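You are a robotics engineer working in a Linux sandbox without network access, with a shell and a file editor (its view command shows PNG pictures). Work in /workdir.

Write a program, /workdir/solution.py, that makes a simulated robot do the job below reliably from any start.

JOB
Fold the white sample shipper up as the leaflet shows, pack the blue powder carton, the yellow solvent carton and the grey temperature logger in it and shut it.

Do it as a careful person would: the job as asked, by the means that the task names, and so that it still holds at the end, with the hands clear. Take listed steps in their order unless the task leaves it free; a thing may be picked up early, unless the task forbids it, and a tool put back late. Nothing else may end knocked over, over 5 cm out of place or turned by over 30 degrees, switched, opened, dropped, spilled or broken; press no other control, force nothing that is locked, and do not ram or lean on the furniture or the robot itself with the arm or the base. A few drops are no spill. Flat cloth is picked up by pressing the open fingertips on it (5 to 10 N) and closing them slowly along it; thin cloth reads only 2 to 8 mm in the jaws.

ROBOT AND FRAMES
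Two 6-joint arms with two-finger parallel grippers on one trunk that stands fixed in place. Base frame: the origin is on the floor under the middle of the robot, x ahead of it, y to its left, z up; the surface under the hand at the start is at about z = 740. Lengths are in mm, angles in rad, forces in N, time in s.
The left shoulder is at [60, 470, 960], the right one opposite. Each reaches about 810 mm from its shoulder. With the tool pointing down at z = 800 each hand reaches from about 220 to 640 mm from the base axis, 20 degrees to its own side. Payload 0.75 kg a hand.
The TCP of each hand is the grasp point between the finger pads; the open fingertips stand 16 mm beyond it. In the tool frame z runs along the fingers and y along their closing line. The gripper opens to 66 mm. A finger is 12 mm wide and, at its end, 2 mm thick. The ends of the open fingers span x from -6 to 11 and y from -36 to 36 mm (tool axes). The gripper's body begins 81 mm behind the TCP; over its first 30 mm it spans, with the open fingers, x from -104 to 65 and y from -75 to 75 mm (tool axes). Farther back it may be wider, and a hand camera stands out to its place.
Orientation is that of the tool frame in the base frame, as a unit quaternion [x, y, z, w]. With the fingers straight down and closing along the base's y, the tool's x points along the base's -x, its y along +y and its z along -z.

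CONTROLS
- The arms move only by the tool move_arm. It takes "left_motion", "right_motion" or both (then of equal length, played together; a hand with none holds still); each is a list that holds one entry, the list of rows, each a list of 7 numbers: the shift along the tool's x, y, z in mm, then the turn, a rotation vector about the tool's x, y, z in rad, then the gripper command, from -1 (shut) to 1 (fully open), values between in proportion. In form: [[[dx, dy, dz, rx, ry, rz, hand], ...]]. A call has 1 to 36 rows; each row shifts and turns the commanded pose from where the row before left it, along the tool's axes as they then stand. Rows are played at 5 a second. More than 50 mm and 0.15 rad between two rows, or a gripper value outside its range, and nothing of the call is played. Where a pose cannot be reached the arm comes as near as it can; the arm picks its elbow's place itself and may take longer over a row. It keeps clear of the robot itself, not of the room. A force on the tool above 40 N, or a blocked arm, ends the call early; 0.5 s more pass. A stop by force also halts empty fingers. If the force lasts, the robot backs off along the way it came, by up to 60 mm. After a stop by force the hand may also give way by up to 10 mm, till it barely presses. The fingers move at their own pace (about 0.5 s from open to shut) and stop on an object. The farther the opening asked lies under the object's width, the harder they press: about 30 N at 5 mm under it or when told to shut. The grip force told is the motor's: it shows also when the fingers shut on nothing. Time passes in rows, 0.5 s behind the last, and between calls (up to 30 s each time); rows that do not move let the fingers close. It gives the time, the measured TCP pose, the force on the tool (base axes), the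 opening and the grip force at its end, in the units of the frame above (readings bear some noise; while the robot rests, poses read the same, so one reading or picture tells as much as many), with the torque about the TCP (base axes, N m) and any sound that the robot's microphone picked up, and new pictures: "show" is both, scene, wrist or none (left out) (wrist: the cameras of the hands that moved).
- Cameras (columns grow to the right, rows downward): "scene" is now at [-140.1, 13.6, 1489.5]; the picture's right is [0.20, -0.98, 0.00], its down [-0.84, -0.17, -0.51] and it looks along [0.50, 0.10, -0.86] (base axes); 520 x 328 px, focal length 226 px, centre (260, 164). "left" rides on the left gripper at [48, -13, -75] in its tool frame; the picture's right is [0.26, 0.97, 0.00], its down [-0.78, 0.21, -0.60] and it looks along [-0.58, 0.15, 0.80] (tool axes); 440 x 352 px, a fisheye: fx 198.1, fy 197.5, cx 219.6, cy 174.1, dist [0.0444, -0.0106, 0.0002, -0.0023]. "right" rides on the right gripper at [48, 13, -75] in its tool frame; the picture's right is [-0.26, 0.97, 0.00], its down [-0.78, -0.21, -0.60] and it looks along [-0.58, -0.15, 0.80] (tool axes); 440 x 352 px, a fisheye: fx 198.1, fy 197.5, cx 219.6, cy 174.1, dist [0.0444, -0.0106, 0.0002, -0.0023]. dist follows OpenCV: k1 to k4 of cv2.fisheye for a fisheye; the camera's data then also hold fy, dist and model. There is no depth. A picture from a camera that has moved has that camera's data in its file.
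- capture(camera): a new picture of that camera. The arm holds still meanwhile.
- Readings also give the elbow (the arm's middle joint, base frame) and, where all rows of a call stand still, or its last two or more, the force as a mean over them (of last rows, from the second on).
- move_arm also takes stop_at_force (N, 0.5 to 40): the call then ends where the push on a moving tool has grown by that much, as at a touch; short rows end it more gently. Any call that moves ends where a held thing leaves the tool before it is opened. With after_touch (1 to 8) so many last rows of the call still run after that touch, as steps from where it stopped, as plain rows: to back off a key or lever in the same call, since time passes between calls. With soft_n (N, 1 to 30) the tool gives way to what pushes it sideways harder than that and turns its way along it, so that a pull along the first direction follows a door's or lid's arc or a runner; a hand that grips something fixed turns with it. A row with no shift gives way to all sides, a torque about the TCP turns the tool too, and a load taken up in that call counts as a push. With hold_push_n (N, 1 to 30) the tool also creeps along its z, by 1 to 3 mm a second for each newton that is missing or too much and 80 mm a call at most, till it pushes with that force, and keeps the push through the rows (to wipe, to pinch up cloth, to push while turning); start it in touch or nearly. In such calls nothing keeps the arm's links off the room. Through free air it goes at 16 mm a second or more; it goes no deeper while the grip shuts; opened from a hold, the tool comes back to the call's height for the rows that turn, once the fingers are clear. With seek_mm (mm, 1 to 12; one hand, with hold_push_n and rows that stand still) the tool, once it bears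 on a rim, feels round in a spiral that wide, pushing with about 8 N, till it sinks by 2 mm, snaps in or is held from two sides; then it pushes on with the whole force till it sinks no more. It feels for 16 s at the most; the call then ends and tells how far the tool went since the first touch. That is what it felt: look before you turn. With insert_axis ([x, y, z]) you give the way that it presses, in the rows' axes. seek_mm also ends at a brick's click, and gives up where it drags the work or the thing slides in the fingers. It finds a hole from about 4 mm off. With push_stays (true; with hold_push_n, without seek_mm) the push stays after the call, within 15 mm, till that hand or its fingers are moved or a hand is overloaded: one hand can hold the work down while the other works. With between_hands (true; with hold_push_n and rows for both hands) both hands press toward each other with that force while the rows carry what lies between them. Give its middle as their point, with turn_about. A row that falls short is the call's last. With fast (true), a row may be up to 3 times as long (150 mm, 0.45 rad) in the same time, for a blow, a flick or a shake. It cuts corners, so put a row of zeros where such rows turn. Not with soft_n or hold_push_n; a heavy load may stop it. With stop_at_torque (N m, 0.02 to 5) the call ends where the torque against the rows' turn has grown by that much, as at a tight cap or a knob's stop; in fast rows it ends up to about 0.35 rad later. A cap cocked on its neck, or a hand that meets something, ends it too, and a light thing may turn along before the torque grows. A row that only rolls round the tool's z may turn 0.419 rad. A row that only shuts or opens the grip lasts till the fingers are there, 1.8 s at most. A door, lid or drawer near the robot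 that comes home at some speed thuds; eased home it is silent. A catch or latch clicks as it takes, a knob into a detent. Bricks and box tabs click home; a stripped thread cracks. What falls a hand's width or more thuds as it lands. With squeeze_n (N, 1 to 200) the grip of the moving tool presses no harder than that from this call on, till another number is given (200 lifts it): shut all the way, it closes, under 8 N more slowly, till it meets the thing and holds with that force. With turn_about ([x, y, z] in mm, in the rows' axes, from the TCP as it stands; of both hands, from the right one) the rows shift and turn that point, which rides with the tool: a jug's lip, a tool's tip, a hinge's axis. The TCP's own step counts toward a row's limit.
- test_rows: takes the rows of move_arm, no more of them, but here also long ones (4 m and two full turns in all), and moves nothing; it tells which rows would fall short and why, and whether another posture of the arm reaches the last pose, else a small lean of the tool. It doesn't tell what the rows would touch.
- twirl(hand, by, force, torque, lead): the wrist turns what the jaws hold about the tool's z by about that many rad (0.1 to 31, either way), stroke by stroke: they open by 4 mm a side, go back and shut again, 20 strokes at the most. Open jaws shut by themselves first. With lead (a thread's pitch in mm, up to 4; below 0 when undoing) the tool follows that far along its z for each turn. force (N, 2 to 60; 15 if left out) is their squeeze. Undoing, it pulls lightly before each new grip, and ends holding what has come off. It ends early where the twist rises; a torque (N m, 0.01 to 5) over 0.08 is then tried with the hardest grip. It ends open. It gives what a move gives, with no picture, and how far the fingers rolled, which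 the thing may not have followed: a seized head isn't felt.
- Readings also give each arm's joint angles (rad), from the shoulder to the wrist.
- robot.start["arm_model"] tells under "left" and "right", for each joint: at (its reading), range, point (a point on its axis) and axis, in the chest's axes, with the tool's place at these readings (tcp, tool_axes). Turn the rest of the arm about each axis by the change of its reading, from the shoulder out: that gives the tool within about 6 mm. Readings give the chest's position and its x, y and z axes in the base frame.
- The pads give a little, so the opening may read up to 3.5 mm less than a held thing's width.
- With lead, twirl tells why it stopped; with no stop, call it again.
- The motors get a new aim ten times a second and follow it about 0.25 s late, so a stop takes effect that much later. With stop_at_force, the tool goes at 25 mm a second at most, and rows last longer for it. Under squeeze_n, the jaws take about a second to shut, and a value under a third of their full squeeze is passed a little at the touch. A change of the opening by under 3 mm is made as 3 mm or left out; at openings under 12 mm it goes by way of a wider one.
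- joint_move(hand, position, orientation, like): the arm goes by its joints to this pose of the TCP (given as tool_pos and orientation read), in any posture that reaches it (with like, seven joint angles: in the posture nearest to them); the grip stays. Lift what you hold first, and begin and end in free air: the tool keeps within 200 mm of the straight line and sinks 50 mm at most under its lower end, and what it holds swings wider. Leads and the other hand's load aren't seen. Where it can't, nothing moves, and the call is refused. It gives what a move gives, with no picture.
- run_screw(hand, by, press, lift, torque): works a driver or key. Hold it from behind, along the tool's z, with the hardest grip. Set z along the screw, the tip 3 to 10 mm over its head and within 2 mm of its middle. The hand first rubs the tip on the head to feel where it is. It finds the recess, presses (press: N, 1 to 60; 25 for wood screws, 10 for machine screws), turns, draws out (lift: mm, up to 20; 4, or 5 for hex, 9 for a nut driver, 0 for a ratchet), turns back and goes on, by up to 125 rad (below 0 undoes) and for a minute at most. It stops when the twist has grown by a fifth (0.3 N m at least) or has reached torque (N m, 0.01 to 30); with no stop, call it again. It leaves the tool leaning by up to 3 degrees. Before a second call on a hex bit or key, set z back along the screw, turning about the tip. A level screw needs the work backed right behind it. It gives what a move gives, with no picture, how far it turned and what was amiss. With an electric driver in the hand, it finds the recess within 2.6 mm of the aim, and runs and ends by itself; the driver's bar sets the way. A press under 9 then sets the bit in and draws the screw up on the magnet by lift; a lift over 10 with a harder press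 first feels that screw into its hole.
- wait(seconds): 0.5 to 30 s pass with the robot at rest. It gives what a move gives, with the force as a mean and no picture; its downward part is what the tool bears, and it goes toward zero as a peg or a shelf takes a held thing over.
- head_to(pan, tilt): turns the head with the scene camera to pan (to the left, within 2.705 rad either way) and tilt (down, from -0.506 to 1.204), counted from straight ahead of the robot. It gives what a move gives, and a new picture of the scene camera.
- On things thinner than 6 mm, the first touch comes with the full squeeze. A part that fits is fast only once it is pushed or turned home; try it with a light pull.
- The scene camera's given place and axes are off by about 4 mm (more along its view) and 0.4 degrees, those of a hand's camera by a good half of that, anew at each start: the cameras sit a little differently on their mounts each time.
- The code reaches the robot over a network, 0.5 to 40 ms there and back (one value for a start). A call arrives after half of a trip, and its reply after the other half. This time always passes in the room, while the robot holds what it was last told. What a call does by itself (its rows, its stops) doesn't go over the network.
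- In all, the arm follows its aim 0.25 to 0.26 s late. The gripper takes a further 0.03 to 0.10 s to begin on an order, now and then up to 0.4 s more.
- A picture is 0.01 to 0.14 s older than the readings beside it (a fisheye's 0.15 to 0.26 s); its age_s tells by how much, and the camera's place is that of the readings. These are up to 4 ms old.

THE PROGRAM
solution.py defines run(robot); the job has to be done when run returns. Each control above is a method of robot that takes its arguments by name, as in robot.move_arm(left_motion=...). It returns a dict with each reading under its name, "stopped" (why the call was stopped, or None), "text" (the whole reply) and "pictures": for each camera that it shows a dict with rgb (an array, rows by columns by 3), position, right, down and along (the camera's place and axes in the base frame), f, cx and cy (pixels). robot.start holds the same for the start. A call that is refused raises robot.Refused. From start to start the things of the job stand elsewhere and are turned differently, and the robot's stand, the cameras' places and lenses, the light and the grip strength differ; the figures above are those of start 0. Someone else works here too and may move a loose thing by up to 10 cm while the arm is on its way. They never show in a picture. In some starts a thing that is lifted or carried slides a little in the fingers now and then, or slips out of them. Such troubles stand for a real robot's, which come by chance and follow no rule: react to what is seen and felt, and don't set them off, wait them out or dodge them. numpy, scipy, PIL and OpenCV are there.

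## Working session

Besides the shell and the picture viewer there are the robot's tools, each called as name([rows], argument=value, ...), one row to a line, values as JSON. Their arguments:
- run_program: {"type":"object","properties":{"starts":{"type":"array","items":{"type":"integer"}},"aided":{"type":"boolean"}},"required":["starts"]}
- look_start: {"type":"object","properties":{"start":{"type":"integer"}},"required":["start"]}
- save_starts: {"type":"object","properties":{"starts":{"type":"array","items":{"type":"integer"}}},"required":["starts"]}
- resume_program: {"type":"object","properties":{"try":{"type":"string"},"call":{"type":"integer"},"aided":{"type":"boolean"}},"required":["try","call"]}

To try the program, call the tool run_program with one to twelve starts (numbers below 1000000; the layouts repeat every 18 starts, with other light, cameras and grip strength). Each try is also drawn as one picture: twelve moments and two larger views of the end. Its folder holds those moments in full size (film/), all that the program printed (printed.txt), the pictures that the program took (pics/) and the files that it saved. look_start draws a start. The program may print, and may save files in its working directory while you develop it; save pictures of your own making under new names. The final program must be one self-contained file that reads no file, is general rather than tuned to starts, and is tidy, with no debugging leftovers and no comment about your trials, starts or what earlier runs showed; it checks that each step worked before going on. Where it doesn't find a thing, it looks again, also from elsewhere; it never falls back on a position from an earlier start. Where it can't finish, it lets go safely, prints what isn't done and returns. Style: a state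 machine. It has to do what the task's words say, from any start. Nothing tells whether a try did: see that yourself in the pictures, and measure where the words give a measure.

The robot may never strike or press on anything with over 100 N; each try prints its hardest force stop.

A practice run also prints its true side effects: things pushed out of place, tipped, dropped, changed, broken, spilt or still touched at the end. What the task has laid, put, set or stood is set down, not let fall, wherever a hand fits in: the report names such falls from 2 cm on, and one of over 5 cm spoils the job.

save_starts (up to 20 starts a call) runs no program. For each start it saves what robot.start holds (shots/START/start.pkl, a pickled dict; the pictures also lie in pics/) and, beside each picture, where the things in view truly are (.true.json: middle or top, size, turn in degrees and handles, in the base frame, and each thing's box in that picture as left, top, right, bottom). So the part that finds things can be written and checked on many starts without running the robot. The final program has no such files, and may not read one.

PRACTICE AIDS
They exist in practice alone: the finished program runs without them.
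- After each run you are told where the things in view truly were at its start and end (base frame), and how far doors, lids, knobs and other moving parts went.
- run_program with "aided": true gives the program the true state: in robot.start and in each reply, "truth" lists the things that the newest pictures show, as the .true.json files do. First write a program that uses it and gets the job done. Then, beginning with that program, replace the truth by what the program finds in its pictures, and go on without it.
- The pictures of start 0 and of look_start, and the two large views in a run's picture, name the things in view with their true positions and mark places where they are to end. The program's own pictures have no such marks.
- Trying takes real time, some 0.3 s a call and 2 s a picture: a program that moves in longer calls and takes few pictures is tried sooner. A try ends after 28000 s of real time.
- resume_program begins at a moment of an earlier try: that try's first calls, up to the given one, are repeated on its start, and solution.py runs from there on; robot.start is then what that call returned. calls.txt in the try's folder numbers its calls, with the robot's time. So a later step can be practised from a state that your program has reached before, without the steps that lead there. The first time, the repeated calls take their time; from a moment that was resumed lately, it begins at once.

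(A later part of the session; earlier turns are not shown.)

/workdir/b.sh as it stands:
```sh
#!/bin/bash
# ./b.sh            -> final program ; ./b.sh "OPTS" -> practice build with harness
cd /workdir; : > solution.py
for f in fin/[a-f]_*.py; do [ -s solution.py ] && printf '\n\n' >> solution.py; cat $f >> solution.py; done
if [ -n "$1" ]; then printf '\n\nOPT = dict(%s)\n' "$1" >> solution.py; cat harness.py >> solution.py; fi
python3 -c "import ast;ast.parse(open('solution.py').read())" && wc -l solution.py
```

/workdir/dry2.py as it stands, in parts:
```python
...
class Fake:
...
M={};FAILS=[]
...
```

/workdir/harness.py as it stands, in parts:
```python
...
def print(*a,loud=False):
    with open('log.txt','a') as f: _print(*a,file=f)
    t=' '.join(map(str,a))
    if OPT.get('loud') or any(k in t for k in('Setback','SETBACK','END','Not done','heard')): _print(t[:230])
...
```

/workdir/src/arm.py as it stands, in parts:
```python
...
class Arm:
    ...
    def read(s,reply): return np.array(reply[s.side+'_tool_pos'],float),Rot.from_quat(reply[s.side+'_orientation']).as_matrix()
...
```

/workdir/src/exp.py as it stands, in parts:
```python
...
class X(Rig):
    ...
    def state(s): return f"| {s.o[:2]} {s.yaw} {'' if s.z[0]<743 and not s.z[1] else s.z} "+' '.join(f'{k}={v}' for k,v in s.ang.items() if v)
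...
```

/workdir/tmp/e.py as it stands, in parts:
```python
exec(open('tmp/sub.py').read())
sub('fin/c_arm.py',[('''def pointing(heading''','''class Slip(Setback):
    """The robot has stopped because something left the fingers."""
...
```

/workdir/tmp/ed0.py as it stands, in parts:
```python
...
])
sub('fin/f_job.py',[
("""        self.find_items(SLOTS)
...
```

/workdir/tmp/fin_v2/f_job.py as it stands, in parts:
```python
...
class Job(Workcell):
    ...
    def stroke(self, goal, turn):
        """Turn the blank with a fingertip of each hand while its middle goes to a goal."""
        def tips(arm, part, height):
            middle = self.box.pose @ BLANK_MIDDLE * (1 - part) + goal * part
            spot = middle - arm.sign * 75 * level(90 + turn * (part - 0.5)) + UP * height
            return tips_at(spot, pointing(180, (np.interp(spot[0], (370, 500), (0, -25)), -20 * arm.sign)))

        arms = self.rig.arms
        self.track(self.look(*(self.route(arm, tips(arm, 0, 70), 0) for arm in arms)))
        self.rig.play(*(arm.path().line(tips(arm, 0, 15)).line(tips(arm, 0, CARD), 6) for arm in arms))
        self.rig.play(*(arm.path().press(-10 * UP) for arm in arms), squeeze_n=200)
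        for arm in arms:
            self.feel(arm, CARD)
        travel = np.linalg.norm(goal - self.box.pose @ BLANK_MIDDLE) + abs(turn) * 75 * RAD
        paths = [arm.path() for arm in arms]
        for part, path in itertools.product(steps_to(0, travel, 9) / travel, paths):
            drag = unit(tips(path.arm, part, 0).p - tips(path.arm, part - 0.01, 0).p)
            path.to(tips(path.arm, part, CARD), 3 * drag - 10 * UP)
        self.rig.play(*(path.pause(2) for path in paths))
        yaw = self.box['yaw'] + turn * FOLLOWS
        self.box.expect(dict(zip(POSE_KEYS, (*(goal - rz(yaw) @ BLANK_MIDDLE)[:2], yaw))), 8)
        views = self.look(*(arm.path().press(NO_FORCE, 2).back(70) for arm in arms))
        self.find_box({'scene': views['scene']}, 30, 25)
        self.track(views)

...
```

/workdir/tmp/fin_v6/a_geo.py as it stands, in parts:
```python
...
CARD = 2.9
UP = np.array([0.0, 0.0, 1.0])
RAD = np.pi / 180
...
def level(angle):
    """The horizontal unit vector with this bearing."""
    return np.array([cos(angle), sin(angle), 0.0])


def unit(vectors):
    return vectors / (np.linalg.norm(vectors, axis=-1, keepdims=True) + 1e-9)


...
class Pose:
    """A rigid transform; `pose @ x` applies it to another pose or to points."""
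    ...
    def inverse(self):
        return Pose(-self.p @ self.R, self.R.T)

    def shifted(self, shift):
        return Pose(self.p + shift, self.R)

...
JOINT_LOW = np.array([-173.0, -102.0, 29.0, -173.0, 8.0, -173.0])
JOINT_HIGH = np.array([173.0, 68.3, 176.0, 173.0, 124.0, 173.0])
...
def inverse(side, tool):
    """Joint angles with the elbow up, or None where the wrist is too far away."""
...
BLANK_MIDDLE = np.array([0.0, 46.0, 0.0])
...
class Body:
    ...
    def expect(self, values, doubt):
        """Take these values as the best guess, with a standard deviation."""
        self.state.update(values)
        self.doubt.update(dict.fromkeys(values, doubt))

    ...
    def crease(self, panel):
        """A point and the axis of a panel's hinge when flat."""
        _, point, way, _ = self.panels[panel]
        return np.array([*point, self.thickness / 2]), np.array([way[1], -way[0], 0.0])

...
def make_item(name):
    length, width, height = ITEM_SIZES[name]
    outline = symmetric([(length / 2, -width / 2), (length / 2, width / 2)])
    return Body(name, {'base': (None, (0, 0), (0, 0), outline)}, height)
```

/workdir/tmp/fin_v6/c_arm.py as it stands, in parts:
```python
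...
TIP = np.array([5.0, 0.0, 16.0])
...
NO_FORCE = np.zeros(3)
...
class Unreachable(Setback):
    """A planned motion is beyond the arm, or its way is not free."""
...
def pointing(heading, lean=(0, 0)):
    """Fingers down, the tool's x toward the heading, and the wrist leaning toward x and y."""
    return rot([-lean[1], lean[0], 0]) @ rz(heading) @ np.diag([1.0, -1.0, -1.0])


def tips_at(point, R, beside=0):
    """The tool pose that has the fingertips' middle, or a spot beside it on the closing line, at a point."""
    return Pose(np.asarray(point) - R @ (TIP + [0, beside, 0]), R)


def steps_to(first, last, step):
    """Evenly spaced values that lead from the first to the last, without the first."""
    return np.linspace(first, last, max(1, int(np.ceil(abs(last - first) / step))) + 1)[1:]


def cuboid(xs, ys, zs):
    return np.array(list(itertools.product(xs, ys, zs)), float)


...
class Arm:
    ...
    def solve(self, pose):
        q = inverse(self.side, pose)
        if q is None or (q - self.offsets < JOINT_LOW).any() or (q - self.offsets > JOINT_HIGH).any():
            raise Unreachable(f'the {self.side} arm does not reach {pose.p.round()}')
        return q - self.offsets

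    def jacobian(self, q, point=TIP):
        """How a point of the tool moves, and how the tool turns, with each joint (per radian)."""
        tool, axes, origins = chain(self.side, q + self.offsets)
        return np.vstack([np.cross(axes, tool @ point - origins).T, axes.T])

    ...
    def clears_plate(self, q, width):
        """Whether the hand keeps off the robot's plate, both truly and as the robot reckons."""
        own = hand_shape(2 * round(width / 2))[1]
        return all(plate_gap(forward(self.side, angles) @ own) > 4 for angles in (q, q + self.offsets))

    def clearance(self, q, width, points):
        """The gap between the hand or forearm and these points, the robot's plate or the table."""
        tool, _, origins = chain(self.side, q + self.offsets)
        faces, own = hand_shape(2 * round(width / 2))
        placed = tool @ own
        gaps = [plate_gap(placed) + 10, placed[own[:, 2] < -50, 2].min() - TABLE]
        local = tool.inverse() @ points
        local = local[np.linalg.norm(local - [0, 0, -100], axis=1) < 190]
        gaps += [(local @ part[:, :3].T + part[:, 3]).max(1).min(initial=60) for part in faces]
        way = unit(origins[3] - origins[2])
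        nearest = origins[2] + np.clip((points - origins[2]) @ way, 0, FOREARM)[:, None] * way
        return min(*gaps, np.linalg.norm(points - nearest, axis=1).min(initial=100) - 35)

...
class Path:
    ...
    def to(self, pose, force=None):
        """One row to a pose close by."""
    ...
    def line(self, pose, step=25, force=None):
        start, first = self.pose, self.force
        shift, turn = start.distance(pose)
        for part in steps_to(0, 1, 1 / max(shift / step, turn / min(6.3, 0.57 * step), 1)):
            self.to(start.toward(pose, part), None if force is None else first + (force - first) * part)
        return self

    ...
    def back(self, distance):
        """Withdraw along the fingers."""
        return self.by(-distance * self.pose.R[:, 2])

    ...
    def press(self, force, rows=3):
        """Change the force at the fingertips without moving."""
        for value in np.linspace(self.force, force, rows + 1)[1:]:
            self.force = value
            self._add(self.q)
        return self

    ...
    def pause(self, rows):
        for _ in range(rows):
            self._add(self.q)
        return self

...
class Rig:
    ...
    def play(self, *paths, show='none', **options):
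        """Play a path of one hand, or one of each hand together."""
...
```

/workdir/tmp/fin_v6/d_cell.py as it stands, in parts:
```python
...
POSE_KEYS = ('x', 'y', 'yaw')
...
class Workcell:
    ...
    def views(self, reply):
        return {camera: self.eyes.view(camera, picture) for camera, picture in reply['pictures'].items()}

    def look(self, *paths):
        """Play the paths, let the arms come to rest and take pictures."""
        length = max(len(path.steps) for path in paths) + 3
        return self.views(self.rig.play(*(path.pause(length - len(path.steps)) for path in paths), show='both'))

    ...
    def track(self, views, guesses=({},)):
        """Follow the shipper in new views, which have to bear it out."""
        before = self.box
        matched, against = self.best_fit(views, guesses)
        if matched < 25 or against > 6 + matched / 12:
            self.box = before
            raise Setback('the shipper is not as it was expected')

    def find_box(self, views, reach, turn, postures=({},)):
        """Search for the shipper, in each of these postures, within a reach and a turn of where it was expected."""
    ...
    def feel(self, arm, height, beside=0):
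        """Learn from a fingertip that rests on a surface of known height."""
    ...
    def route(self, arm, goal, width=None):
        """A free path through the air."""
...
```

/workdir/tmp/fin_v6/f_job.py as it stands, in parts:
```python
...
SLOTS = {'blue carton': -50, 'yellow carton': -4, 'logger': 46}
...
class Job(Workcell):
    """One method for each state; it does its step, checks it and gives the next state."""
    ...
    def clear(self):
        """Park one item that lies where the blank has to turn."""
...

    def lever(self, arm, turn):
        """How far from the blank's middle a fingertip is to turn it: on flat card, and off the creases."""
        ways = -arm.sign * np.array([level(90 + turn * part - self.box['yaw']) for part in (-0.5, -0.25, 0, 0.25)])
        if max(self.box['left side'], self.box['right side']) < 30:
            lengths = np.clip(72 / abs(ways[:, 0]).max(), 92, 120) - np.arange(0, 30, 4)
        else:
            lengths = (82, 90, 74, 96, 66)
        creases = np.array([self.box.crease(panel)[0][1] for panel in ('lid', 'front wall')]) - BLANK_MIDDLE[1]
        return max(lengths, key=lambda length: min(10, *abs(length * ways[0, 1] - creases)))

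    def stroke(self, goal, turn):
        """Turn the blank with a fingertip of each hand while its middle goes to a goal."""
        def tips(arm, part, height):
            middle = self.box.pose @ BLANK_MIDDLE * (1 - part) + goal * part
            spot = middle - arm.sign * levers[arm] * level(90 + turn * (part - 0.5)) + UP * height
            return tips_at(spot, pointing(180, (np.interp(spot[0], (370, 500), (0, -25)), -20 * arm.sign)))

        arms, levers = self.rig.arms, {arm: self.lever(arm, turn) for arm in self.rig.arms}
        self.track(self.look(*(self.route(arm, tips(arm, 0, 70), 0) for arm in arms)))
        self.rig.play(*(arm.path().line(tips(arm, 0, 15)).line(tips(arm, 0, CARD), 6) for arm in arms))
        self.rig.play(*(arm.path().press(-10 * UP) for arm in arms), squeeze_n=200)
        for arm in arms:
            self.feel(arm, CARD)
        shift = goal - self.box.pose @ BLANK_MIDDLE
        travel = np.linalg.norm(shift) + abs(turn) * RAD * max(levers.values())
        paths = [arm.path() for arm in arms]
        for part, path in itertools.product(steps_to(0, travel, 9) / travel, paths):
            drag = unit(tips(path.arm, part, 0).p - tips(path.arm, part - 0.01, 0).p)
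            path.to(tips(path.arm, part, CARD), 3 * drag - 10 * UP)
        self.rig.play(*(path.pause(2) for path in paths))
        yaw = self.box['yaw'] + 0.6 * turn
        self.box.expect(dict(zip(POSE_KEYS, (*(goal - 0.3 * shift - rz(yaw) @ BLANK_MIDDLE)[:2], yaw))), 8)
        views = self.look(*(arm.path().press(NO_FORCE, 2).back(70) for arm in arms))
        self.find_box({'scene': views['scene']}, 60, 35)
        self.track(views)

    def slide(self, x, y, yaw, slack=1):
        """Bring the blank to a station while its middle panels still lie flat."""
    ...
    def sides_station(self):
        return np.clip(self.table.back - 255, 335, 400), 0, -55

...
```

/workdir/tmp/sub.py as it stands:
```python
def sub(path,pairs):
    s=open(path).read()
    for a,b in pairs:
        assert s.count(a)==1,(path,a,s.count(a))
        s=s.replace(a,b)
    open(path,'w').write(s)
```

```bash
cd /workdir && cat > tmp/ed.py <<'E'
exec(open('tmp/sub.py').read())
s=open('fin/f_job.py').read()
a=s.index("    def lever(self, arm, turn):"); b=s.index("        self.rig.play(*(path.pause(2) for path in paths))\n        yaw = self.box['yaw'] + 0.6")
new='''    def levers(self, arm, turn):
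        """How far from the blank's middle a fingertip may turn it, best first: far out, and off the creases."""
        ways = -arm.sign * np.array([level(90 + turn * part - self.box['yaw']) for part in (-0.5, -0.25, 0, 0.25)])
        if max(self.box['left front ear'], self.box['right front ear']) > 30:
            lengths = (82, 90, 74, 96, 66)
        else:
            room, least = (72, 92) if max(self.box['left side'], self.box['right side']) < 30 else (58, 82)
            lengths = np.clip(room / abs(ways[:, 0]).max(), least, 120) - np.arange(0, 30, 4)
        creases = np.array([self.box.crease(panel)[0][1] for panel in ('lid', 'front wall')]) - BLANK_MIDDLE[1]
        return sorted(lengths, key=lambda length: -min(10, *abs(length * ways[0, 1] - creases)))

    def sweep(self, arm, goal, turn):
        """The tool's poses along a fingertip's arc that turns the blank while its middle goes to a goal."""
        middle = self.box.pose @ BLANK_MIDDLE
        for lever, lean in itertools.product(self.levers(arm, turn), (-25, -12)):
            travel = np.linalg.norm(goal - middle) + abs(turn) * RAD * 110
            spots = [middle + (goal - middle) * part - arm.sign * lever * level(90 + turn * (part - 0.5)) + UP * CARD
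                     for part in (0, *steps_to(0, travel, 9) / travel)]
            poses = [tips_at(spot, pointing(180, (np.interp(spot[0], (370, 500), (0, lean)), -20 * arm.sign)))
                     for spot in spots]
            if all(arm.reaches(pose) for pose in (poses[0].shifted(67 * UP), *poses, poses[-1] @ Pose((0, 0, -70)))):
                return poses
        raise Unreachable(f'the {arm.side} hand cannot turn the blank')

    def stroke(self, goal, turn):
        """Turn the blank with a fingertip of each hand while its middle goes to a goal."""
        sweeps = {arm: self.sweep(arm, goal, turn) for arm in self.rig.arms}
        starts = {arm: poses[0] for arm, poses in sweeps.items()}
        self.track(self.look(*(self.route(arm, start.shifted(67 * UP), 0) for arm, start in starts.items())))
        self.rig.play(*(arm.path().line(start.shifted(12 * UP)).line(start, 6) for arm, start in starts.items()))
        self.rig.play(*(arm.path().press(-10 * UP) for arm in sweeps), squeeze_n=200)
        for arm in sweeps:
            self.feel(arm, CARD)
        shift, paths = goal - self.box.pose @ BLANK_MIDDLE, [arm.path() for arm in sweeps]
        for path, poses in zip(paths, sweeps.values()):
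            for before, pose in zip(poses, poses[1:]):
                path.to(pose, 3 * unit(pose.p - before.p) - 10 * UP)
'''
s=s[:a]+new+s[b:]
s=s.replace("views = self.look(*(arm.path().press(NO_FORCE, 2).back(70) for arm in arms))\n        self.find_box({'scene': views['scene']}, 60, 35)","views = self.look(*(arm.path().press(NO_FORCE, 2).back(70) for arm in sweeps))\n        self.find_box({'scene': views['scene']}, 60, 35)")
open('fin/f_job.py','w').write(s)
sub('fin/c_arm.py',[('''    def jacobian(self, q, point=TIP):''','''    def reaches(self, pose):
        """Whether the pose can be taken with some room to spare at the joints' limits."""
        q = inverse(self.side, pose)
        return q is not None and (np.minimum(q - JOINT_LOW, JOINT_HIGH - q) > abs(self.offsets) + 1).all()

    def jacobian(self, q, point=TIP):''')])
E
python3 tmp/ed.py; sed -n '/    def levers/,/    def sides_station/p' fin/f_job.py; grep -n "def shifted" -A3 fin/a_geo.py
```

```text
    def levers(self, arm, turn):
        """How far from the blank's middle a fingertip may turn it, best first: far out, and off the creases."""
        ways = -arm.sign * np.array([level(90 + turn * part - self.box['yaw']) for part in (-0.5, -0.25, 0, 0.25)])
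        if max(self.box['left front ear'], self.box['right front ear']) > 30:
            lengths = (82, 90, 74, 96, 66)
        else:
            room, least = (72, 92) if max(self.box['left side'], self.box['right side']) < 30 else (58, 82)
            lengths = np.clip(room / abs(ways[:, 0]).max(), least, 120) - np.arange(0, 30, 4)
        creases = np.array([self.box.crease(panel)[0][1] for panel in ('lid', 'front wall')]) - BLANK_MIDDLE[1]
        return sorted(lengths, key=lambda length: -min(10, *abs(length * ways[0, 1] - creases)))

    def sweep(self, arm, goal, turn):
        """The tool's poses along a fingertip's arc that turns the blank while its middle goes to a goal."""
        middle = self.box.pose @ BLANK_MIDDLE
        for lever, lean in itertools.product(self.levers(arm, turn), (-25, -12)):
            travel = np.linalg.norm(goal - middle) + abs(turn) * RAD * 110
            spots = [middle + (goal - middle) * part - arm.sign * lever * level(90 + turn * (part - 0.5)) + UP * CARD
                     for part in (0, *steps_to(0, travel, 9) / travel)]
            poses = [tips_at(spot, pointing(180, (np.interp(spot[0], (370, 500), (0, lean)), -20 * arm.sign)))
                     for spot in spots]
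            if all(arm.reaches(pose) for pose in (poses[0].shifted(67 * UP), *poses, poses[-1] @ Pose((0, 0, -70)))):
                return poses
        raise Unreachable(f'the {arm.side} hand cannot turn the blank')

    def stroke(self, goal, turn):
        """Turn the blank with a fingertip of each hand while its middle goes to a goal."""
        sweeps = {arm: self.sweep(arm, goal, turn) for arm in self.rig.arms}
        starts = {arm: poses[0] for arm, poses in sweeps.items()}
        self.track(self.look(*(self.route(arm, start.shifted(67 * UP), 0) for arm, start in starts.items())))
        self.rig.play(*(arm.path().line(start.shifted(12 * UP)).line(start, 6) for arm, start in starts.items()))
        self.rig.play(*(arm.path().press(-10 * UP) for arm in sweeps), squeeze_n=200)
        for arm in sweeps:
            self.feel(arm, CARD)
        shift, paths = goal - self.box.pose @ BLANK_MIDDLE, [arm.path() for arm in sweeps]
        for path, poses in zip(paths, sweeps.values()):
            for before, pose in zip(poses, poses[1:]):
                path.to(pose, 3 * unit(pose.p - before.p) - 10 * UP)
        self.rig.play(*(path.pause(2) for path in paths))
        yaw = self.box['yaw'] + 0.6 * turn
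        self.box.expect(dict(zip(POSE_KEYS, (*(goal - 0.3 * shift - rz(yaw) @ BLANK_MIDDLE)[:2], yaw))), 8)
        views = self.look(*(arm.path().press(NO_FORCE, 2).back(70) for arm in sweeps))
        self.find_box({'scene': views['scene']}, 60, 35)
        self.track(views)

    def slide(self, x, y, yaw, slack=1):
        """Bring the blank to a station while its middle panels still lie flat."""
        goal = on_table(x, y, yaw) @ BLANK_MIDDLE
        turning_place = np.array([np.clip(self.table.back - 245, 310, 430), 45, TABLE])
        for _ in range(12):
            middle, turn = self.box.pose @ BLANK_MIDDLE, wrap(yaw - self.box['yaw'])
            target = turning_place if abs(turn) > 62 else goal
            if abs(turn) < 4 * slack and np.linalg.norm(goal - middle) < 9 * slack:
                return self.withdraw()
            if np.linalg.norm(target - middle) > 110 or np.linalg.norm(middle - shoulder('right')) > 760:
                self.withdraw()
                self.drag(turning_place)
            else:
                self.stroke(target, np.clip((turn + LOST_TURN * np.sign(turn) * (abs(turn) > 4)) / FOLLOWS, -62, 62))
        raise Setback('the blank does not follow the fingertips')

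    def sides_station(self):
82:    def shifted(self, shift):
83-        return Pose(self.p + shift, self.R)
84-
85-    def toward(self, other, part):
```

```bash
cd /workdir && cat > tmp/ed.py <<'E'
exec(open('tmp/sub.py').read())
sub('fin/c_arm.py',[('''        return q is not None and (np.minimum(q - JOINT_LOW, JOINT_HIGH - q) > abs(self.offsets) + 1).all()''',
'''        return q is not None and min(*(q - self.offsets - JOINT_LOW), *(JOINT_HIGH - q + self.offsets)) > 1''')])
sub('fin/f_job.py',[('''        middle = self.box.pose @ BLANK_MIDDLE
        for lever, lean in itertools.product(self.levers(arm, turn), (-25, -12)):
            travel = np.linalg.norm(goal - middle) + abs(turn) * RAD * 110
            spots''','''        middle = self.box.pose @ BLANK_MIDDLE
        travel = np.linalg.norm(goal - middle) + abs(turn) * RAD * 110
        for lever, lean in itertools.product(self.levers(arm, turn), (-25, -12, -35)):
            spots'''),
('''        sweeps = {arm: self.sweep(arm, goal, turn) for arm in self.rig.arms}
        starts = {arm: poses[0] for arm, poses in sweeps.items()}
        self.track(self.look(*(self.route(arm, start.shifted(67 * UP), 0) for arm, start in starts.items())))
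        self.rig.play(*(arm.path().line(start.shifted(12 * UP)).line(start, 6) for arm, start in starts.items()))
        self.rig.play(*(arm.path().press(-10 * UP) for arm in sweeps), squeeze_n=200)
        for arm in sweeps:
            self.feel(arm, CARD)
        shift, paths = goal - self.box.pose @ BLANK_MIDDLE, [arm.path() for arm in sweeps]
        for path, poses in zip(paths, sweeps.values()):
''','''        arms = self.rig.arms
        self.track(self.look(*(self.route(arm, self.sweep(arm, goal, turn)[0].shifted(67 * UP), 0) for arm in arms)))
        sweeps = [self.sweep(arm, goal, turn) for arm in arms]
        self.rig.play(*(arm.path().line(poses[0].shifted(12 * UP)).line(poses[0], 6)
                        for arm, poses in zip(arms, sweeps)))
        self.rig.play(*(arm.path().press(-10 * UP) for arm in arms), squeeze_n=200)
        for arm in arms:
            self.feel(arm, CARD)
        shift, paths = goal - self.box.pose @ BLANK_MIDDLE, [arm.path() for arm in arms]
        for path, poses in zip(paths, sweeps):
'''),
("back(70) for arm in sweeps))","back(70) for arm in arms))")])
E
python3 tmp/ed.py; ./b.sh; cat mc.py | head -70; awk 'length>120' fin/*.py
```

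```text
2189 solution.py
"""Monte Carlo of dry runs: worst margins per step.  mc.py [runs]"""
import os,sys
os.environ['ONLY']='NOTHING'
exec(open('dry2.py').read().replace("if __name__=='__main__'","if 0"))
W={}
for seed in range(1,1+int(sys.argv[1]) if len(sys.argv)>1 else 13):
    main((590,700,640)[seed%3],seed,quiet=True)
    for k,m in M.items():
        for a,v in m.items():
            if a!='rows': W.setdefault(k,{})[a]=min(W.get(k,{}).get(a,999),v)
for k,m in W.items():
    low={a:round(v) for a,v in m.items() if v<{'hands':28}.get(a,17 if 'reach' in a else 10)}
    if low: print(k,low)
print('failures',len(FAILS))
```

```bash
cd /workdir && cat dry2.py | head -90; python3 mc.py 6
```

```text
"""dry run of fin/ against a fake robot: reach and clearance margins per step.  usage: dry2.py [x of P1] [seed for offsets]"""
import re,sys,inspect,pickle,glob
import os
SUBS=eval(os.environ.get('SUBS','[]'))
for f in sorted(glob.glob('fin/[a-f]_*.py')):
    src=open(f).read()
    for a_,b_ in SUBS: src=src.replace(a_,b_)
    exec(compile(src,f,'exec'))
np.set_printoptions(precision=1,suppress=True,linewidth=200,legacy='1.25')
class Fake:
    Refused=KeyError
    start=pickle.load(open('shots/2/start.pkl','rb'))
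M={};FAILS=[]
def caller():
    names=[];f=sys._getframe(2)
    while f: names.append(f.f_code.co_name);f=f.f_back
    names=[n for n in names if n not in('play2','worst','trial')]
    names=[n for n in names if n not in('<genexpr>','<module>','look','<lambda>','main')]
    return '.'.join(names[::-1][:3])
def play(self,*paths,show='none',**o):
    n=max(len(p.steps) for p in paths);key=caller();m=M.setdefault(key,dict(rows=0));m['rows']+=n
    def put(k,v): m[k]=min(m.get(k,999),v)
    B=J.box.points();B=B[B[:,2]>747]
    for steps in zip(*(p.pause(n-len(p.steps)).steps for p in paths)):
        for p,(q,w,f,l) in zip(paths,steps):
            a=p.arm;a.q,a.width,a.force=q,w,f;s=a.side[0];put(s+'reach',10+606-np.linalg.norm(chain(a.side,q)[2][3]-shoulder(a.side)))
            for j in (1,4,5): put(f'{s}q{j+1}',min(q[j]-JOINT_LOW[j],JOINT_HIGH[j]-q[j])*(2 if j!=1 else 4)+10)
            T=a.pose_at(q);faces,own=hand_shape(2*round(w/2));P=T@own
            put(s+'plate',np.maximum(P[:,0]-PLATE_EDGE,P[:,2]-PLATE_TOP).min());put(s+'low',P[own[:,2]<-50,2].min()-TABLE)
            L=T.inverse()@B
            put(s+'box',min((L@E[:,:3].T+E[:,3]).max(1).min(initial=99) for E in faces[2:]))
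            if f[2]<-15 and 'shut' not in key and 'rim' not in key: put(s+'fing',10+min((L@E[:,:3].T+E[:,3]).max(1).min(initial=99) for E in faces[:2]))
            if J.items and 'pack' not in key: put(s+'item',min(((T.inverse()@np.vstack([i.points() for i in J.items.values()]))@E[:,:3].T+E[:,3]).max(1).min() for E in faces))
        a,b=self.arms;T=a.pose_at(a.q);L=T.inverse()@b.points()
        put('hands',min((L@E[:,:3].T+E[:,3]).max(1).min() for E in hand_shape(2*round(a.width/2))[0]))
    return dict(pictures={})
def play2(self,*p,**k): self.clicks+='press_rim' in caller() or 'seat' in caller();return play(self,*p,**k)
Rig.play=play2
Rig.wait=lambda s,t:None
Rig.tool=lambda s,a:a.pose_at(a.q)
def opening(s,a):
    return {'check':2,'gripped':31,'tip':46,'turn_over':46}.get(sys._getframe(1).f_code.co_name,8.5)
Rig.opening=opening
def track(s,views,guesses=({},),slack=4):
    g=list(guesses);k=list(g[0])
    if k: s.box.expect(g[2] if g[0][k[0]]==0 and 'side' in k[0] else g[0],1)
    if 'ears' not in caller() and 'fold' in caller() and 'back wall' in s.box.state: s.box.state['back wall']=42
    if NOISE and not s.holding_tray and caller().endswith('stroke'):
        for k,d in (('x',5),('y',5),('yaw',3)): s.box.state[k]+=rng.uniform(-d,d)
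Workcell.track=track
Workcell.look=lambda s,*p:(s.rig.play(*(q.pause(3) for q in p)),collections.defaultdict(int))[1]
Workcell.find_box=Workcell.feel=lambda *a:None;Workcell.find_items=lambda *a:[]
Workcell.overview=lambda *a:None
Workcell.calibrate=lambda s,n:None
match_item=lambda *a:1
Workcell.inspect=lambda *a:None
def main(back=590,seed=0,first='slide',quiet=False):
    global J,NOISE,rng
    NOISE=seed>0;rng=np.random.default_rng(seed);M.clear()
    J=Job(Fake());J.rig.clicks=0
    for a in J.rig.arms: a.offsets=rng.normal(size=6)*NOISE;a.q=a.solve(a.rest)
    J.table=type('T',(),dict(back=back,wall=cuboid([back],range(20,500,10),range(740,1000,20)),margin=lambda s,p:99))()
    J.box.expect(dict(x=431,y=225,yaw=100),1)
    for k,n in enumerate(SLOTS): J.items[n]=make_item(n);J.items[n].state.update(x=310+80*k,y=-244)
    try:
        for f in (J.place,J.sides,J.front_ears,J.back_ears,J.front_wall,J.front_wall,J.lock,J.lid,J.tucks,J.tucks,J.tucks,J.pack,J.pack,J.pack,J.shut): f()
    except Setback as e:
        import traceback;FAILS.append(1);print('FAILED',back,seed,e,[(f.name,f.lineno) for f in traceback.extract_tb(e.__traceback__)[1:6]])
    for k,m in M.items():
        low={a:round(v) for a,v in m.items() if a!='rows' and v<(45 if a=='hands' else 25)-13*quiet}
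        if low and re.search(os.environ.get('ONLY',''),k): print(k,m['rows'],low)
    if not quiet: print('rows',sum(m['rows'] for m in M.values()))
if __name__=='__main__': main(*map(int,sys.argv[1:3]),quiet=len(sys.argv)>3)
front_wall.seat.draw_down {'rfing': 7}
lid.fold {'lbox': 9}
shut.tuck_in {'lbox': -11}
shut.lift_off {'lbox': -10}
failures 0
```

```bash
cd /workdir && cat > tmp/t_slide.py <<'E'
import os,sys
os.environ['ONLY']='NOTHING'
exec(open('dry2.py').read().replace("if __name__=='__main__'","if 0"))
import collections as C
fails=C.Counter();W={}
a,b=map(int,sys.argv[1:3])
for seed in range(a,b):
    NOISE=True;rng=np.random.default_rng(seed);M.clear()
    J=Job(Fake());back=rng.choice([585,600,640,690,720])
    for arm in J.rig.arms: arm.offsets=rng.normal(size=6)*[1,.6,.6,1.5,2,2];arm.q=arm.solve(arm.rest)
    J.table=type('T',(),dict(back=back,wall=cuboid([back],range(20,500,10),range(740,1000,20)),margin=lambda s,p:99))()
    x=rng.uniform(250,back-110);J.box.expect(dict(x=x,y=rng.uniform(100,350),yaw=rng.uniform(-110,110)),1);s0=dict(J.box.state)
    for k,n in enumerate(SLOTS): J.items[n]=make_item(n);J.items[n].state.update(x=310+80*k,y=-244)
    try:
        J.slide(*J.sides_station())
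        J.box.expect({'left side':88,'right side':88},1)
        J.slide(375,-30,0)
    except Setback as e:
        import traceback;print(seed,back,[round(s0[k]) for k in POSE_KEYS],[round(J.box[k]) for k in POSE_KEYS],e,[(f.name) for f in traceback.extract_tb(e.__traceback__)[1:6]])
    for k,m in M.items():
        for a_,v in m.items():
            if a_!='rows': W.setdefault(k,{})[a_]=min(W.get(k,{}).get(a_,999),v)
for k,m in W.items():
    low={a:round(v) for a,v in m.items() if v<{'hands':28}.get(a,17 if 'reach' in a else 10)}
    if low: print(k,low)
E
nproc; for i in 0 1 2 3; do timeout 500 python3 tmp/t_slide.py $((i*25)) $((i*25+25)) > tmp/sl$i.txt 2>&1 & done; wait; cat tmp/sl?.txt
```

```text
2
slide.stroke {'rplate': 4}
```

```bash
cd /workdir && echo "print('done')" >> tmp/t_slide.py; time (for i in 4 5; do timeout 500 python3 tmp/t_slide.py $((i*50)) $((i*50+50)) > tmp/sl$i.txt 2>&1 & done; wait); cat tmp/sl[45].txt
```

```text
done
slide.stroke {'lplate': -1}
done
real	0m39.422s
user	1m16.388s
sys	0m0.135s
```

```bash
cd /workdir && grep -n "clears_plate" fin/*.py; cat > tmp/ed.py <<'E'
exec(open('tmp/sub.py').read())
sub('fin/c_arm.py',[('''    def reaches(self, pose):
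        """Whether the pose can be taken with some room to spare at the joints' limits."""
        q = inverse(self.side, pose)
        return q is not None and min(*(q - self.offsets - JOINT_LOW), *(JOINT_HIGH - q + self.offsets)) > 1

''',''),
('''    def clearance(self, q, width, points):''','''    def reaches(self, pose):
        """Whether the shut hand can take a pose, off the joints' limits and off the robot's plate."""
        try:
            q = self.solve(pose)
        except Unreachable:
            return False
        return min(*(q - JOINT_LOW), *(JOINT_HIGH - q)) > 1 and self.clears_plate(q, 0)

    def clearance(self, q, width, points):''')])
E
python3 tmp/ed.py; time (for i in 4 5; do timeout 500 python3 tmp/t_slide.py $((i*50)) $((i*50+100)) > tmp/sl$i.txt 2>&1 & done; wait); cat tmp/sl[45].txt
```

```text
fin/c_arm.py:108:    def clears_plate(self, q, width):
fin/e_ops.py:311:            return all(self.arm.clears_plate(q, width) and self.arm.clearance(q, width, self.obstacles) > self.gap
slide.stroke {'lplate': 5}
done
slide.stroke {'lplate': 5}
done
real	1m23.981s
user	2m42.715s
sys	0m0.105s
```

```bash
cd /workdir && ./b.sh "stop='FRONT_WALL', setbacks=4"
```

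```text
2318 solution.py
```

run_program(starts=[196,202,705], aided=true)

```text
start 196: the program ran to its end; ended at 472 s after 147 calls; force stops 0; side effects: none; picture: runs/081_start196/film.png
truly, at the start (base frame, mm): white sample shipper middle [462.0, 234.0, 741.0], turned -13.0 degrees; blue powder carton middle [467.0, -94.0, 755.0], turned -137.0 degrees; white sample shipper inside top [462.0, 236.0, 743.0], turned -13.0 degrees; yellow solvent carton middle [532.0, 30.0, 755.0], turned 5.0 degrees; grey temperature logger middle [465.0, -191.0, 749.0], turned 162.0 degrees; white sample shipper left front ear middle [338.0, 178.0, 741.0], turned to -0.0 degrees (shut 90.0, open 0.0); white sample shipper left side middle [356.0, 259.0, 741.0], turned to 0.0 degrees (shut 90.0, open 0.0); white sample shipper front wall middle [443.0, 156.0, 741.0], turned to -0.0 degrees (shut 90.0, open 0.0); white sample shipper wall top middle [438.0, 131.0, 741.0], turned to -0.0 degrees (shut 90.0, open 0.0); white sample shipper inner wall middle [432.0, 108.0, 741.0], turned to 0.0 degrees (shut 90.0, open 0.0); white sample shipper left back ear middle [375.0, 337.0, 741.0], turned to 0.0 degrees (shut 90.0, open 0.0); white sample shipper back wall middle [480.0, 313.0, 741.0], turned to -0.0 degrees (shut 90.0, open 0.0); white sample shipper right front ear middle [548.0, 129.0, 741.0], turned to -0.0 degrees (shut 90.0, open 0.0); white sample shipper right side middle [567.0, 210.0, 741.0], turned to 0.0 degrees (shut 90.0, open 0.0); white sample shipper left lid wing middle [403.0, 411.0, 741.0], turned to 0.0 degrees (shut 90.0, open 0.0); white sample shipper lid middle [497.0, 386.0, 741.0], turned to -0.0 degrees (shut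 90.0, open 0.0)
truly, at the end (base frame, mm): white sample shipper middle [384.0, 31.0, 742.0], turned 0.0 degrees; blue powder carton middle [434.0, -249.0, 755.0], turned 180.0 degrees; white sample shipper inside top [384.0, 33.0, 743.0], turned 0.0 degrees; yellow solvent carton middle [524.0, -248.0, 755.0], turned -1.0 degrees; grey temperature logger middle [342.0, -247.0, 749.0], turned 179.0 degrees; white sample shipper lid flap middle [386.0, 258.0, 742.0], turned to 0.6 degrees (shut 90.0, open 0.0); white sample shipper left lid wing middle [288.0, 191.0, 742.0], turned to 0.7 degrees (shut 90.0, open 0.0); white sample shipper lid middle [385.0, 187.0, 741.0], turned to 0.0 degrees (shut 90.0, open 0.0); white sample shipper right lid wing middle [483.0, 189.0, 742.0], turned to 0.8 degrees (shut 90.0, open 0.0); white sample shipper left back ear middle [320.0, 89.0, 765.0], turned to 86.2 degrees (shut 90.0, open 0.0); white sample shipper back wall middle [385.0, 112.0, 741.0], turned to 0.3 degrees (shut 90.0, open 0.0); white sample shipper inner wall middle [383.0, -99.0, 742.0], turned to 0.5 degrees (shut 90.0, open 0.0)
truly, parts that move: white sample shipper left front ear turns from 90 (shut) to 0 (open) degrees: -0 at the start, -26.7 to 150.7 on the way, 87 at the end; white sample shipper left side turns from 90 (shut) to 0 (open) degrees: 0 at the start, 0 to 145.6 on the way, 84.1 at the end; white sample shipper front wall turns from 90 (shut) to 0 (open) degrees: -0 at the start, -2.3 to 0.8 on the way, -1 at the end; white sample shipper wall top turns from 90 (shut) to 0 (open) degrees: -0 at the start, -0.5 to 0.5 on the way, 0.2 at the end; white sample shipper inner wall turns from 90 (shut) to 0 (open) degrees: 0 at the start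, 0 to 1.3 on the way, 0.5 at the end; white sample shipper left back ear turns from 90 (shut) to 0 (open) degrees: 0 at the start, -26.6 to 150.1 on the way, 86.2 at the end; white sample shipper back wall turns from 90 (shut) to 0 (open) degrees: -0 at the start, -2.7 to 0.7 on the way, 0.3 at the end; white sample shipper right front ear turns from 90 (shut) to 0 (open) degrees: -0 at the start, -28.1 to 150 on the way, 86.6 at the end
END t=472 real=296 at 384 31 0 err -6 5 0 LBE86(+2) LS84(-0) LFE87(-1) RBE88(-1) RS84(-2) RFE87(-0)

start 202: the program ran to its end; ended at 500 s after 154 calls; force stops 0; side effects: none; picture: runs/081_start202/film.png
truly, at the start (base frame, mm): white sample shipper middle [317.0, 333.0, 741.0], turned -79.0 degrees; blue powder carton middle [449.0, 137.0, 755.0], turned -51.0 degrees; white sample shipper inside top [318.0, 333.0, 743.0], turned -79.0 degrees; yellow solvent carton middle [315.0, 126.0, 755.0], turned -42.0 degrees; grey temperature logger middle [314.0, -95.0, 749.0], turned 121.0 degrees; white sample shipper left back ear middle [375.0, 454.0, 741.0], turned to 0.0 degrees (shut 90.0, open 0.0); white sample shipper left side middle [296.0, 439.0, 741.0], turned to 0.0 degrees (shut 90.0, open 0.0); white sample shipper left lid wing middle [454.0, 459.0, 741.0], turned to 0.0 degrees (shut 90.0, open 0.0); white sample shipper back wall middle [396.0, 348.0, 741.0], turned to -0.0 degrees (shut 90.0, open 0.0); white sample shipper left front ear middle [215.0, 423.0, 741.0], turned to -0.0 degrees (shut 90.0, open 0.0); white sample shipper right front ear middle [256.0, 211.0, 741.0], turned to -0.0 degrees (shut 90.0, open 0.0); white sample shipper lid middle [470.0, 362.0, 741.0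], turned to -0.0 degrees (shut 90.0, open 0.0); white sample shipper right side middle [337.0, 227.0, 741.0], turned to 0.0 degrees (shut 90.0, open 0.0); white sample shipper front wall middle [237.0, 318.0, 741.0], turned to -0.0 degrees (shut 90.0, open 0.0); white sample shipper wall top middle [213.0, 313.0, 741.0], turned to -0.0 degrees (shut 90.0, open 0.0); white sample shipper lid flap middle [540.0, 376.0, 741.0], turned to 0.0 degrees (shut 90.0, open 0.0)
truly, at the end (base frame, mm): white sample shipper middle [373.0, 34.0, 742.0], turned 2.0 degrees; blue powder carton middle [507.0, -237.0, 755.0], turned 180.0 degrees; white sample shipper inside top [373.0, 36.0, 743.0], turned 2.0 degrees; yellow solvent carton middle [405.0, -238.0, 755.0], turned 180.0 degrees; grey temperature logger middle [311.0, -240.0, 749.0], turned -179.0 degrees; white sample shipper lid flap middle [366.0, 261.0, 742.0], turned to 0.5 degrees (shut 90.0, open 0.0); white sample shipper left lid wing middle [270.0, 190.0, 742.0], turned to 0.7 degrees (shut 90.0, open 0.0); white sample shipper lid middle [368.0, 190.0, 742.0], turned to 0.0 degrees (shut 90.0, open 0.0); white sample shipper right lid wing middle [466.0, 196.0, 742.0], turned to 0.9 degrees (shut 90.0, open 0.0); white sample shipper back wall middle [371.0, 115.0, 742.0], turned to 0.0 degrees (shut 90.0, open 0.0); white sample shipper left back ear middle [308.0, 89.0, 764.0], turned to 87.7 degrees (shut 90.0, open 0.0); white sample shipper inner wall middle [377.0, -96.0, 742.0], turned to 0.3 degrees (shut 90.0, open 0.0)
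truly, parts that move: white sample shipper left back ear turns from 90 (shut) to 0 (open) degrees: 0 at the start, -41.5 to 150.2 on the way, 87.7 at the end; white sample shipper left side turns from 90 (shut) to 0 (open) degrees: 0 at the start, 0 to 149.8 on the way, 86.8 at the end; white sample shipper left lid wing turns from 90 (shut) to 0 (open) degrees: 0 at the start, 0 to 0.8 on the way, 0.7 at the end; white sample shipper back wall turns from 90 (shut) to 0 (open) degrees: -0 at the start, -2.6 to 0.7 on the way, 0 at the end; white sample shipper left front ear turns from 90 (shut) to 0 (open) degrees: -0 at the start, -41.5 to 150.8 on the way, 88.4 at the end; white sample shipper right front ear turns from 90 (shut) to 0 (open) degrees: -0 at the start, -26.2 to 151.6 on the way, 86.9 at the end; white sample shipper lid turns from 90 (shut) to 0 (open) degrees: -0 at the start, -0.2 to 1.9 on the way, 0 at the end; white sample shipper right side turns from 90 (shut) to 0 (open) degrees: 0 at the start, 0 to 145.5 on the way, 83.3 at the end
END t=500 real=314 at 373 34 2 err 2 -2 -1 LS87(-1) LFE88(-0) LBE88(+1) RFE87(-0) RS83(-1) RBE87(-0)

start 705: the program ran to its end; ended at 500 s after 161 calls; force stops 0; side effects: none; picture: runs/081_start705/film.png
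truly, at the start (base frame, mm): white sample shipper middle [472.0, 174.0, 741.0], turned 70.0 degrees; blue powder carton middle [359.0, -209.0, 755.0], turned 82.0 degrees; white sample shipper inside top [470.0, 175.0, 743.0], turned 70.0 degrees; yellow solvent carton middle [327.0, -8.0, 755.0], turned -170.0 degrees; grey temperature logger middle [524.0, -60.0, 749.0], turned -137.0 degrees; white sample shipper right back ear middle [433.0, 303.0, 741.0], turned to 0.0 degrees (shut 90.0, open 0.0); white sample shipper right side middle [508.0, 276.0, 741.0], turned to 0.0 degrees (shut 90.0, open 0.0); white sample shipper back wall middle [396.0, 201.0, 741.0], turned to -0.0 degrees (shut 90.0, open 0.0); white sample shipper right lid wing middle [355.0, 320.0, 741.0], turned to 0.0 degrees (shut 90.0, open 0.0); white sample shipper lid middle [325.0, 227.0, 741.0], turned to -0.0 degrees (shut 90.0, open 0.0); white sample shipper right front ear middle [586.0, 248.0, 741.0], turned to -0.0 degrees (shut 90.0, open 0.0); white sample shipper front wall middle [548.0, 147.0, 741.0], turned to -0.0 degrees (shut 90.0, open 0.0); white sample shipper lid flap middle [258.0, 251.0, 741.0], turned to 0.0 degrees (shut 90.0, open 0.0); white sample shipper left back ear middle [360.0, 100.0, 741.0], turned to 0.0 degrees (shut 90.0, open 0.0); white sample shipper wall top middle [572.0, 139.0, 741.0], turned to -0.0 degrees (shut 90.0, open 0.0); white sample shipper left side middle [436.0, 72.0, 741.0], turned to 0.0 degrees (shut 90.0, open 0.0)
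truly, at the end (base frame, mm): white sample shipper middle [377.0, 33.0, 742.0], turned 2.0 degrees; blue powder carton middle [314.0, -242.0, 755.0], turned -179.0 degrees; white sample shipper inside top [377.0, 34.0, 743.0], turned 2.0 degrees; yellow solvent carton middle [494.0, -240.0, 755.0], turned -179.0 degrees; grey temperature logger middle [405.0, -242.0, 749.0], turned -179.0 degrees; white sample shipper lid flap middle [371.0, 260.0, 742.0], turned to 0.6 degrees (shut 90.0, open 0.0); white sample shipper left lid wing middle [275.0, 189.0, 742.0], turned to 0.9 degrees (shut 90.0, open 0.0); white sample shipper lid middle [373.0, 189.0, 742.0], turned to -0.0 degrees (shut 90.0, open 0.0); white sample shipper right lid wing middle [470.0, 194.0, 742.0], turned to 1.0 degrees (shut 90.0, open 0.0); white sample shipper left back ear middle [312.0, 88.0, 765.0], turned to 87.3 degrees (shut 90.0, open 0.0); white sample shipper back wall middle [375.0, 113.0, 742.0], turned to 0.1 degrees (shut 90.0, open 0.0); white sample shipper inner wall middle [381.0, -97.0, 742.0], turned to 0.4 degrees (shut 90.0, open 0.0)
truly, parts that move: white sample shipper right back ear turns from 90 (shut) to 0 (open) degrees: 0 at the start, -25.7 to 150.8 on the way, 86.9 at the end; white sample shipper right side turns from 90 (shut) to 0 (open) degrees: 0 at the start, 0 to 145.3 on the way, 84.5 at the end; white sample shipper back wall turns from 90 (shut) to 0 (open) degrees: -0 at the start, -4.1 to 0.4 on the way, 0.1 at the end; white sample shipper right lid wing turns from 90 (shut) to 0 (open) degrees: 0 at the start, 0 to 1.1 on the way, 1 at the end; white sample shipper lid turns from 90 (shut) to 0 (open) degrees: -0 at the start, -0.2 to 2.9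 on the way, -0 at the end; white sample shipper right front ear turns from 90 (shut) to 0 (open) degrees: -0 at the start, -25.8 to 150.1 on the way, 86.1 at the end; white sample shipper front wall turns from 90 (shut) to 0 (open) degrees: -0 at the start, -1.3 to 1.2 on the way, -0.4 at the end; white sample shipper lid flap turns from 90 (shut) to 0 (open) degrees: 0 at the start, 0 to 0.6 on the way, 0.6 at the end
END t=500 real=317 at 377 33 2 err -2 0 -1 RBE87(-0) RS84(+1) LS85(-1) LBE87(+1) LFE88(-0) RFE86(+0)
```

```bash
cd /workdir && python3 tmp/strokes.py '081_*' v | cut -c1-60; grep -h "stroke.find_box" runs/081_start202/log.txt | cut -c1-100; cat fin/f_job.py | sed -n '1,110p'
```

```text
45 -58 -51 [ 4 -2 16] [-11   7  12] [-3 -3 10] [6 4 5] [759.
50 2 2 [ 3 -1  8] [  7 -11   6] [ 3  3 14] [ -9 -11  13] [76
101 55 43 [ 2  1 10] [11 -1  8] [ 4  2 12] [ -8 -11  12] [76
106 17 14 [ 1 -1 12] [10 -2  6] [ 2  2 10] [-2  0  6] [762.0
128 -2 -1 [-1  0  8] [ 6 -9  6] [ 2  0 10] [ -7 -14  11] [76
081_start196 0.88 0.78 | strokes 5 grip 0 bites/turns (2, 2)
51 24 19 [ 2 -1 11] [-4 11 12] [ 2  4 13] [1 6 8] [756.2, 75
56 -1 -1 [ 6 -4 10] [-10   9  14] [-4 -2 12] [2 8 6] [756.0,
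103 58 26 [ 5 -4 10] [12 -5  5] [-4 -3 10] [-10  -8  13] [75
108 35 18 [ 3 -2 10] [11 -6  5] [ 1  2 13] [-9 -8 13] [756.8
113 14 11 [ 2 -3 10] [12 -3  7] [ 2  1 11] [-8 -5 14] [756.6
135 -0 0 [ 1 -1 11] [  7 -10   6] [ 3  3 12] [ -6 -12  11] [
081_start202 0.45 0.51 | strokes 6 grip 0 bites/turns (2, 1)
39 -57 -47 [ 6 -4 15] [-9  8 15] [1 0 9] [-2 -3  4] [761.2, 
44 -55 -34 [-1 -1 10] [-10   8  14] [-5 -5 11] [ -1 -11  12]
49 -57 -48 [-2  0 13] [-8  4 14] [4 4 8] [-4 -9 11] [761.3, 
54 0 0 [ 4 -1  9] [  7 -10   7] [-2 -1 11] [ -5 -11  12] [76
110 54 33 [ 3 -4 10] [11 -3  6] [6 6 8] [ -5 -10  10] [760.7
115 27 20 [ 2 -2  9] [10 -2  6] [-5 -4 10] [-10  -7  13] [76
120 1 1 [ 6 -5 12] [ 7  0 12] [4 3 8] [10 10  4] [761.2, 761
142 1 1 [ 0 -3 10] [ 6 -8  6] [6 5 9] [ -7 -14   9] [761.4, 
081_start705 0.82 0.61 0.84 0.61 0.74 | strokes 8 grip 0 bit
53 stroke.find_box 141-0 at 331 8 -53 err 4 -3 0 
58 stroke.find_box 140-0 at 338 4 -54 err 2 -3 0 
105 stroke.find_box 129-0 at 356 -17 -27 err -0 -2 -1 RS74(+11)
110 stroke.find_box 166-0 at 367 -24 -9 err -0 -4 -0 RS74(+5)
115 stroke.find_box 175-0 at 374 -28 2 err -0 -2 -1 
137 stroke.find_box 163-0 at 374 35 1 err 1 -3 -0 
# ---------------------------------------------------------------------------- the job

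class State(enum.Enum):
    """The steps of the job; each value says what is left undone if the job ends there."""

    SURVEY = 'finding the blank'
    CALIBRATE = 'calibrating the arms'
    CLEAR = 'moving the items out of the way'
    PLACE = 'bringing the blank between the hands'
    SIDES = 'raising the sides'
    FRONT_EARS = 'folding the front ears in'
    BACK_EARS = 'folding the back ears in'
    FRONT_WALL = 'raising the front wall'
    LOCK = 'locking the inner wall'
    LID = 'raising the lid'
    TUCKS = 'folding the wings and the flap'
    PACK = 'packing the items'
    SHUT = 'shutting the lid'
    CHECK = 'checking the shipper'
    DONE = 'nothing'


# the right hand parks the items at its end of the table; the left hand passes on those that only it can take
PLACES = {'right': (range(310, 600, 15), (-244, -234, -330)), 'left': (range(300, 460, 30), (-30, 20))}
PARKING_Y = -205
EASY_REACH = np.array([420, -200, TABLE])
# the blank follows only this share of the fingertips' turn, and only after so many degrees
FOLLOWS, LOST_TURN = 0.85, 4
# x, y and yaw of the shipper at which both hands reach what a step needs
FRONT_EARS_STATION = (371, -32, 0)
BACK_EARS_STATION = (375, 40, 0)
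FRONT_WALL_STATION = (375, 40, 0)
LID_STATION = (385, 10, 32)
FLAP_STATION = (385, 18, -40)
PACKING_STATION = (385, -30, 0)
# the items' places along the tray, in the order of packing
SLOTS = {'blue carton': -50, 'yellow carton': -4, 'logger': 46}
ROLLED = {'left side': 89, 'right side': 89, 'left front ear': 89, 'right front ear': 89,
          'front wall': 90, 'wall top': 82, 'inner wall': 97}
WALL_GUESSES = [dict(zip(FRONT_CHAIN, (angle, 0.8 * bend, 1.2 * bend)))
                for angle in range(0, 91, 10) for bend in range(0, 91, 10)]
RAISED = {'back wall': 42, 'lid': 0}
SPRUNG = {'back wall': 48, 'lid': 30}
AJAR = {'back wall': 82, 'lid': 72}
CLOSED = {'back wall': 87, 'lid': 93}

# guesses at the hinges that a step may have left at any angle when it went wrong
AT_STAKE = {
    State.SIDES: [sweep('left side'), sweep('right side')],
    State.FRONT_EARS: [sweep('left side', 'left front ear'), sweep('right side', 'right front ear')],
    State.BACK_EARS: [sweep('left side', 'left back ear'), sweep('right side', 'right back ear')],
    State.FRONT_WALL: [WALL_GUESSES, sweep('left side')],
    State.LOCK: [WALL_GUESSES],
    State.LID: [sweep('right wing')],
    State.TUCKS: [sweep('right wing'), sweep('left wing'), sweep('flap')],
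}
POSTURES = {
    State.LID: [RAISED, {'back wall': 22}, {'back wall': 0}],
    State.TUCKS: [RAISED],
    State.SHUT: [SPRUNG, RAISED, AJAR, CLOSED],
}


class Job(Workcell):
    """One method for each state; it does its step, checks it and gives the next state."""

    def __init__(self, robot):
        super().__init__(robot)
        self.state, self.packed, self.holding_tray = State.SURVEY, {}, False

    # ------------------------------------------------------------------------ getting ready

    def survey(self):
        """Find the blank and the table."""
        for arm in self.rig.arms:
            self.rig.settle(arm, arm.rest)
        for pan in HEAD_PANS:
            view = self.overview(pan)
            self.box.expect({'x': 420, 'y': 200, 'yaw': 0}, 200)
            try:
                self.find_box({'scene': view}, 260, 180)
            except Setback:
                continue
            self.table = Table(view, self.box)
            self.eyes.brink = self.table.front
            return State.CALIBRATE
        raise Setback('the blank is not to be seen')

    def calibrate_arms(self):
        self.calibrate(3)
        return State.CLEAR

    def room(self, point, item):
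        """How far the other items are from a point."""
        return min(np.linalg.norm(other.pose.p - point) for other in self.items.values() if other is not item)

    def parked(self, item):
        return item.points()[:, 1].max() < PARKING_Y and item['x'] > 280 and self.room(item.pose.p, item) > 62

    def free_places(self, item, xs, ys):
        spots = [(x, y) for y in ys for x in xs
                 if self.table.margin((x, y)) > 29 and self.room((x, y, TABLE), item) > 84]
        return [on_table(x, y, yaw) for x, y in spots[:8] for yaw in (0, 180, 30, 210, -30, 150)]

    def draw_out(self, items):
        """Draw one of some items that cannot be gripped where they lie toward a free spot within easy reach."""
        for item, arm in itertools.product(items, (self.right, self.left)):
            spots = [spot for spot in (item.pose.p + 70 * level(way) for way in range(0, 360, 30))
                     if self.table.margin(spot) > 29 and self.room(spot, item) > 70
                     and np.linalg.norm(self.box.points() - spot, axis=1).min() > 45]
```

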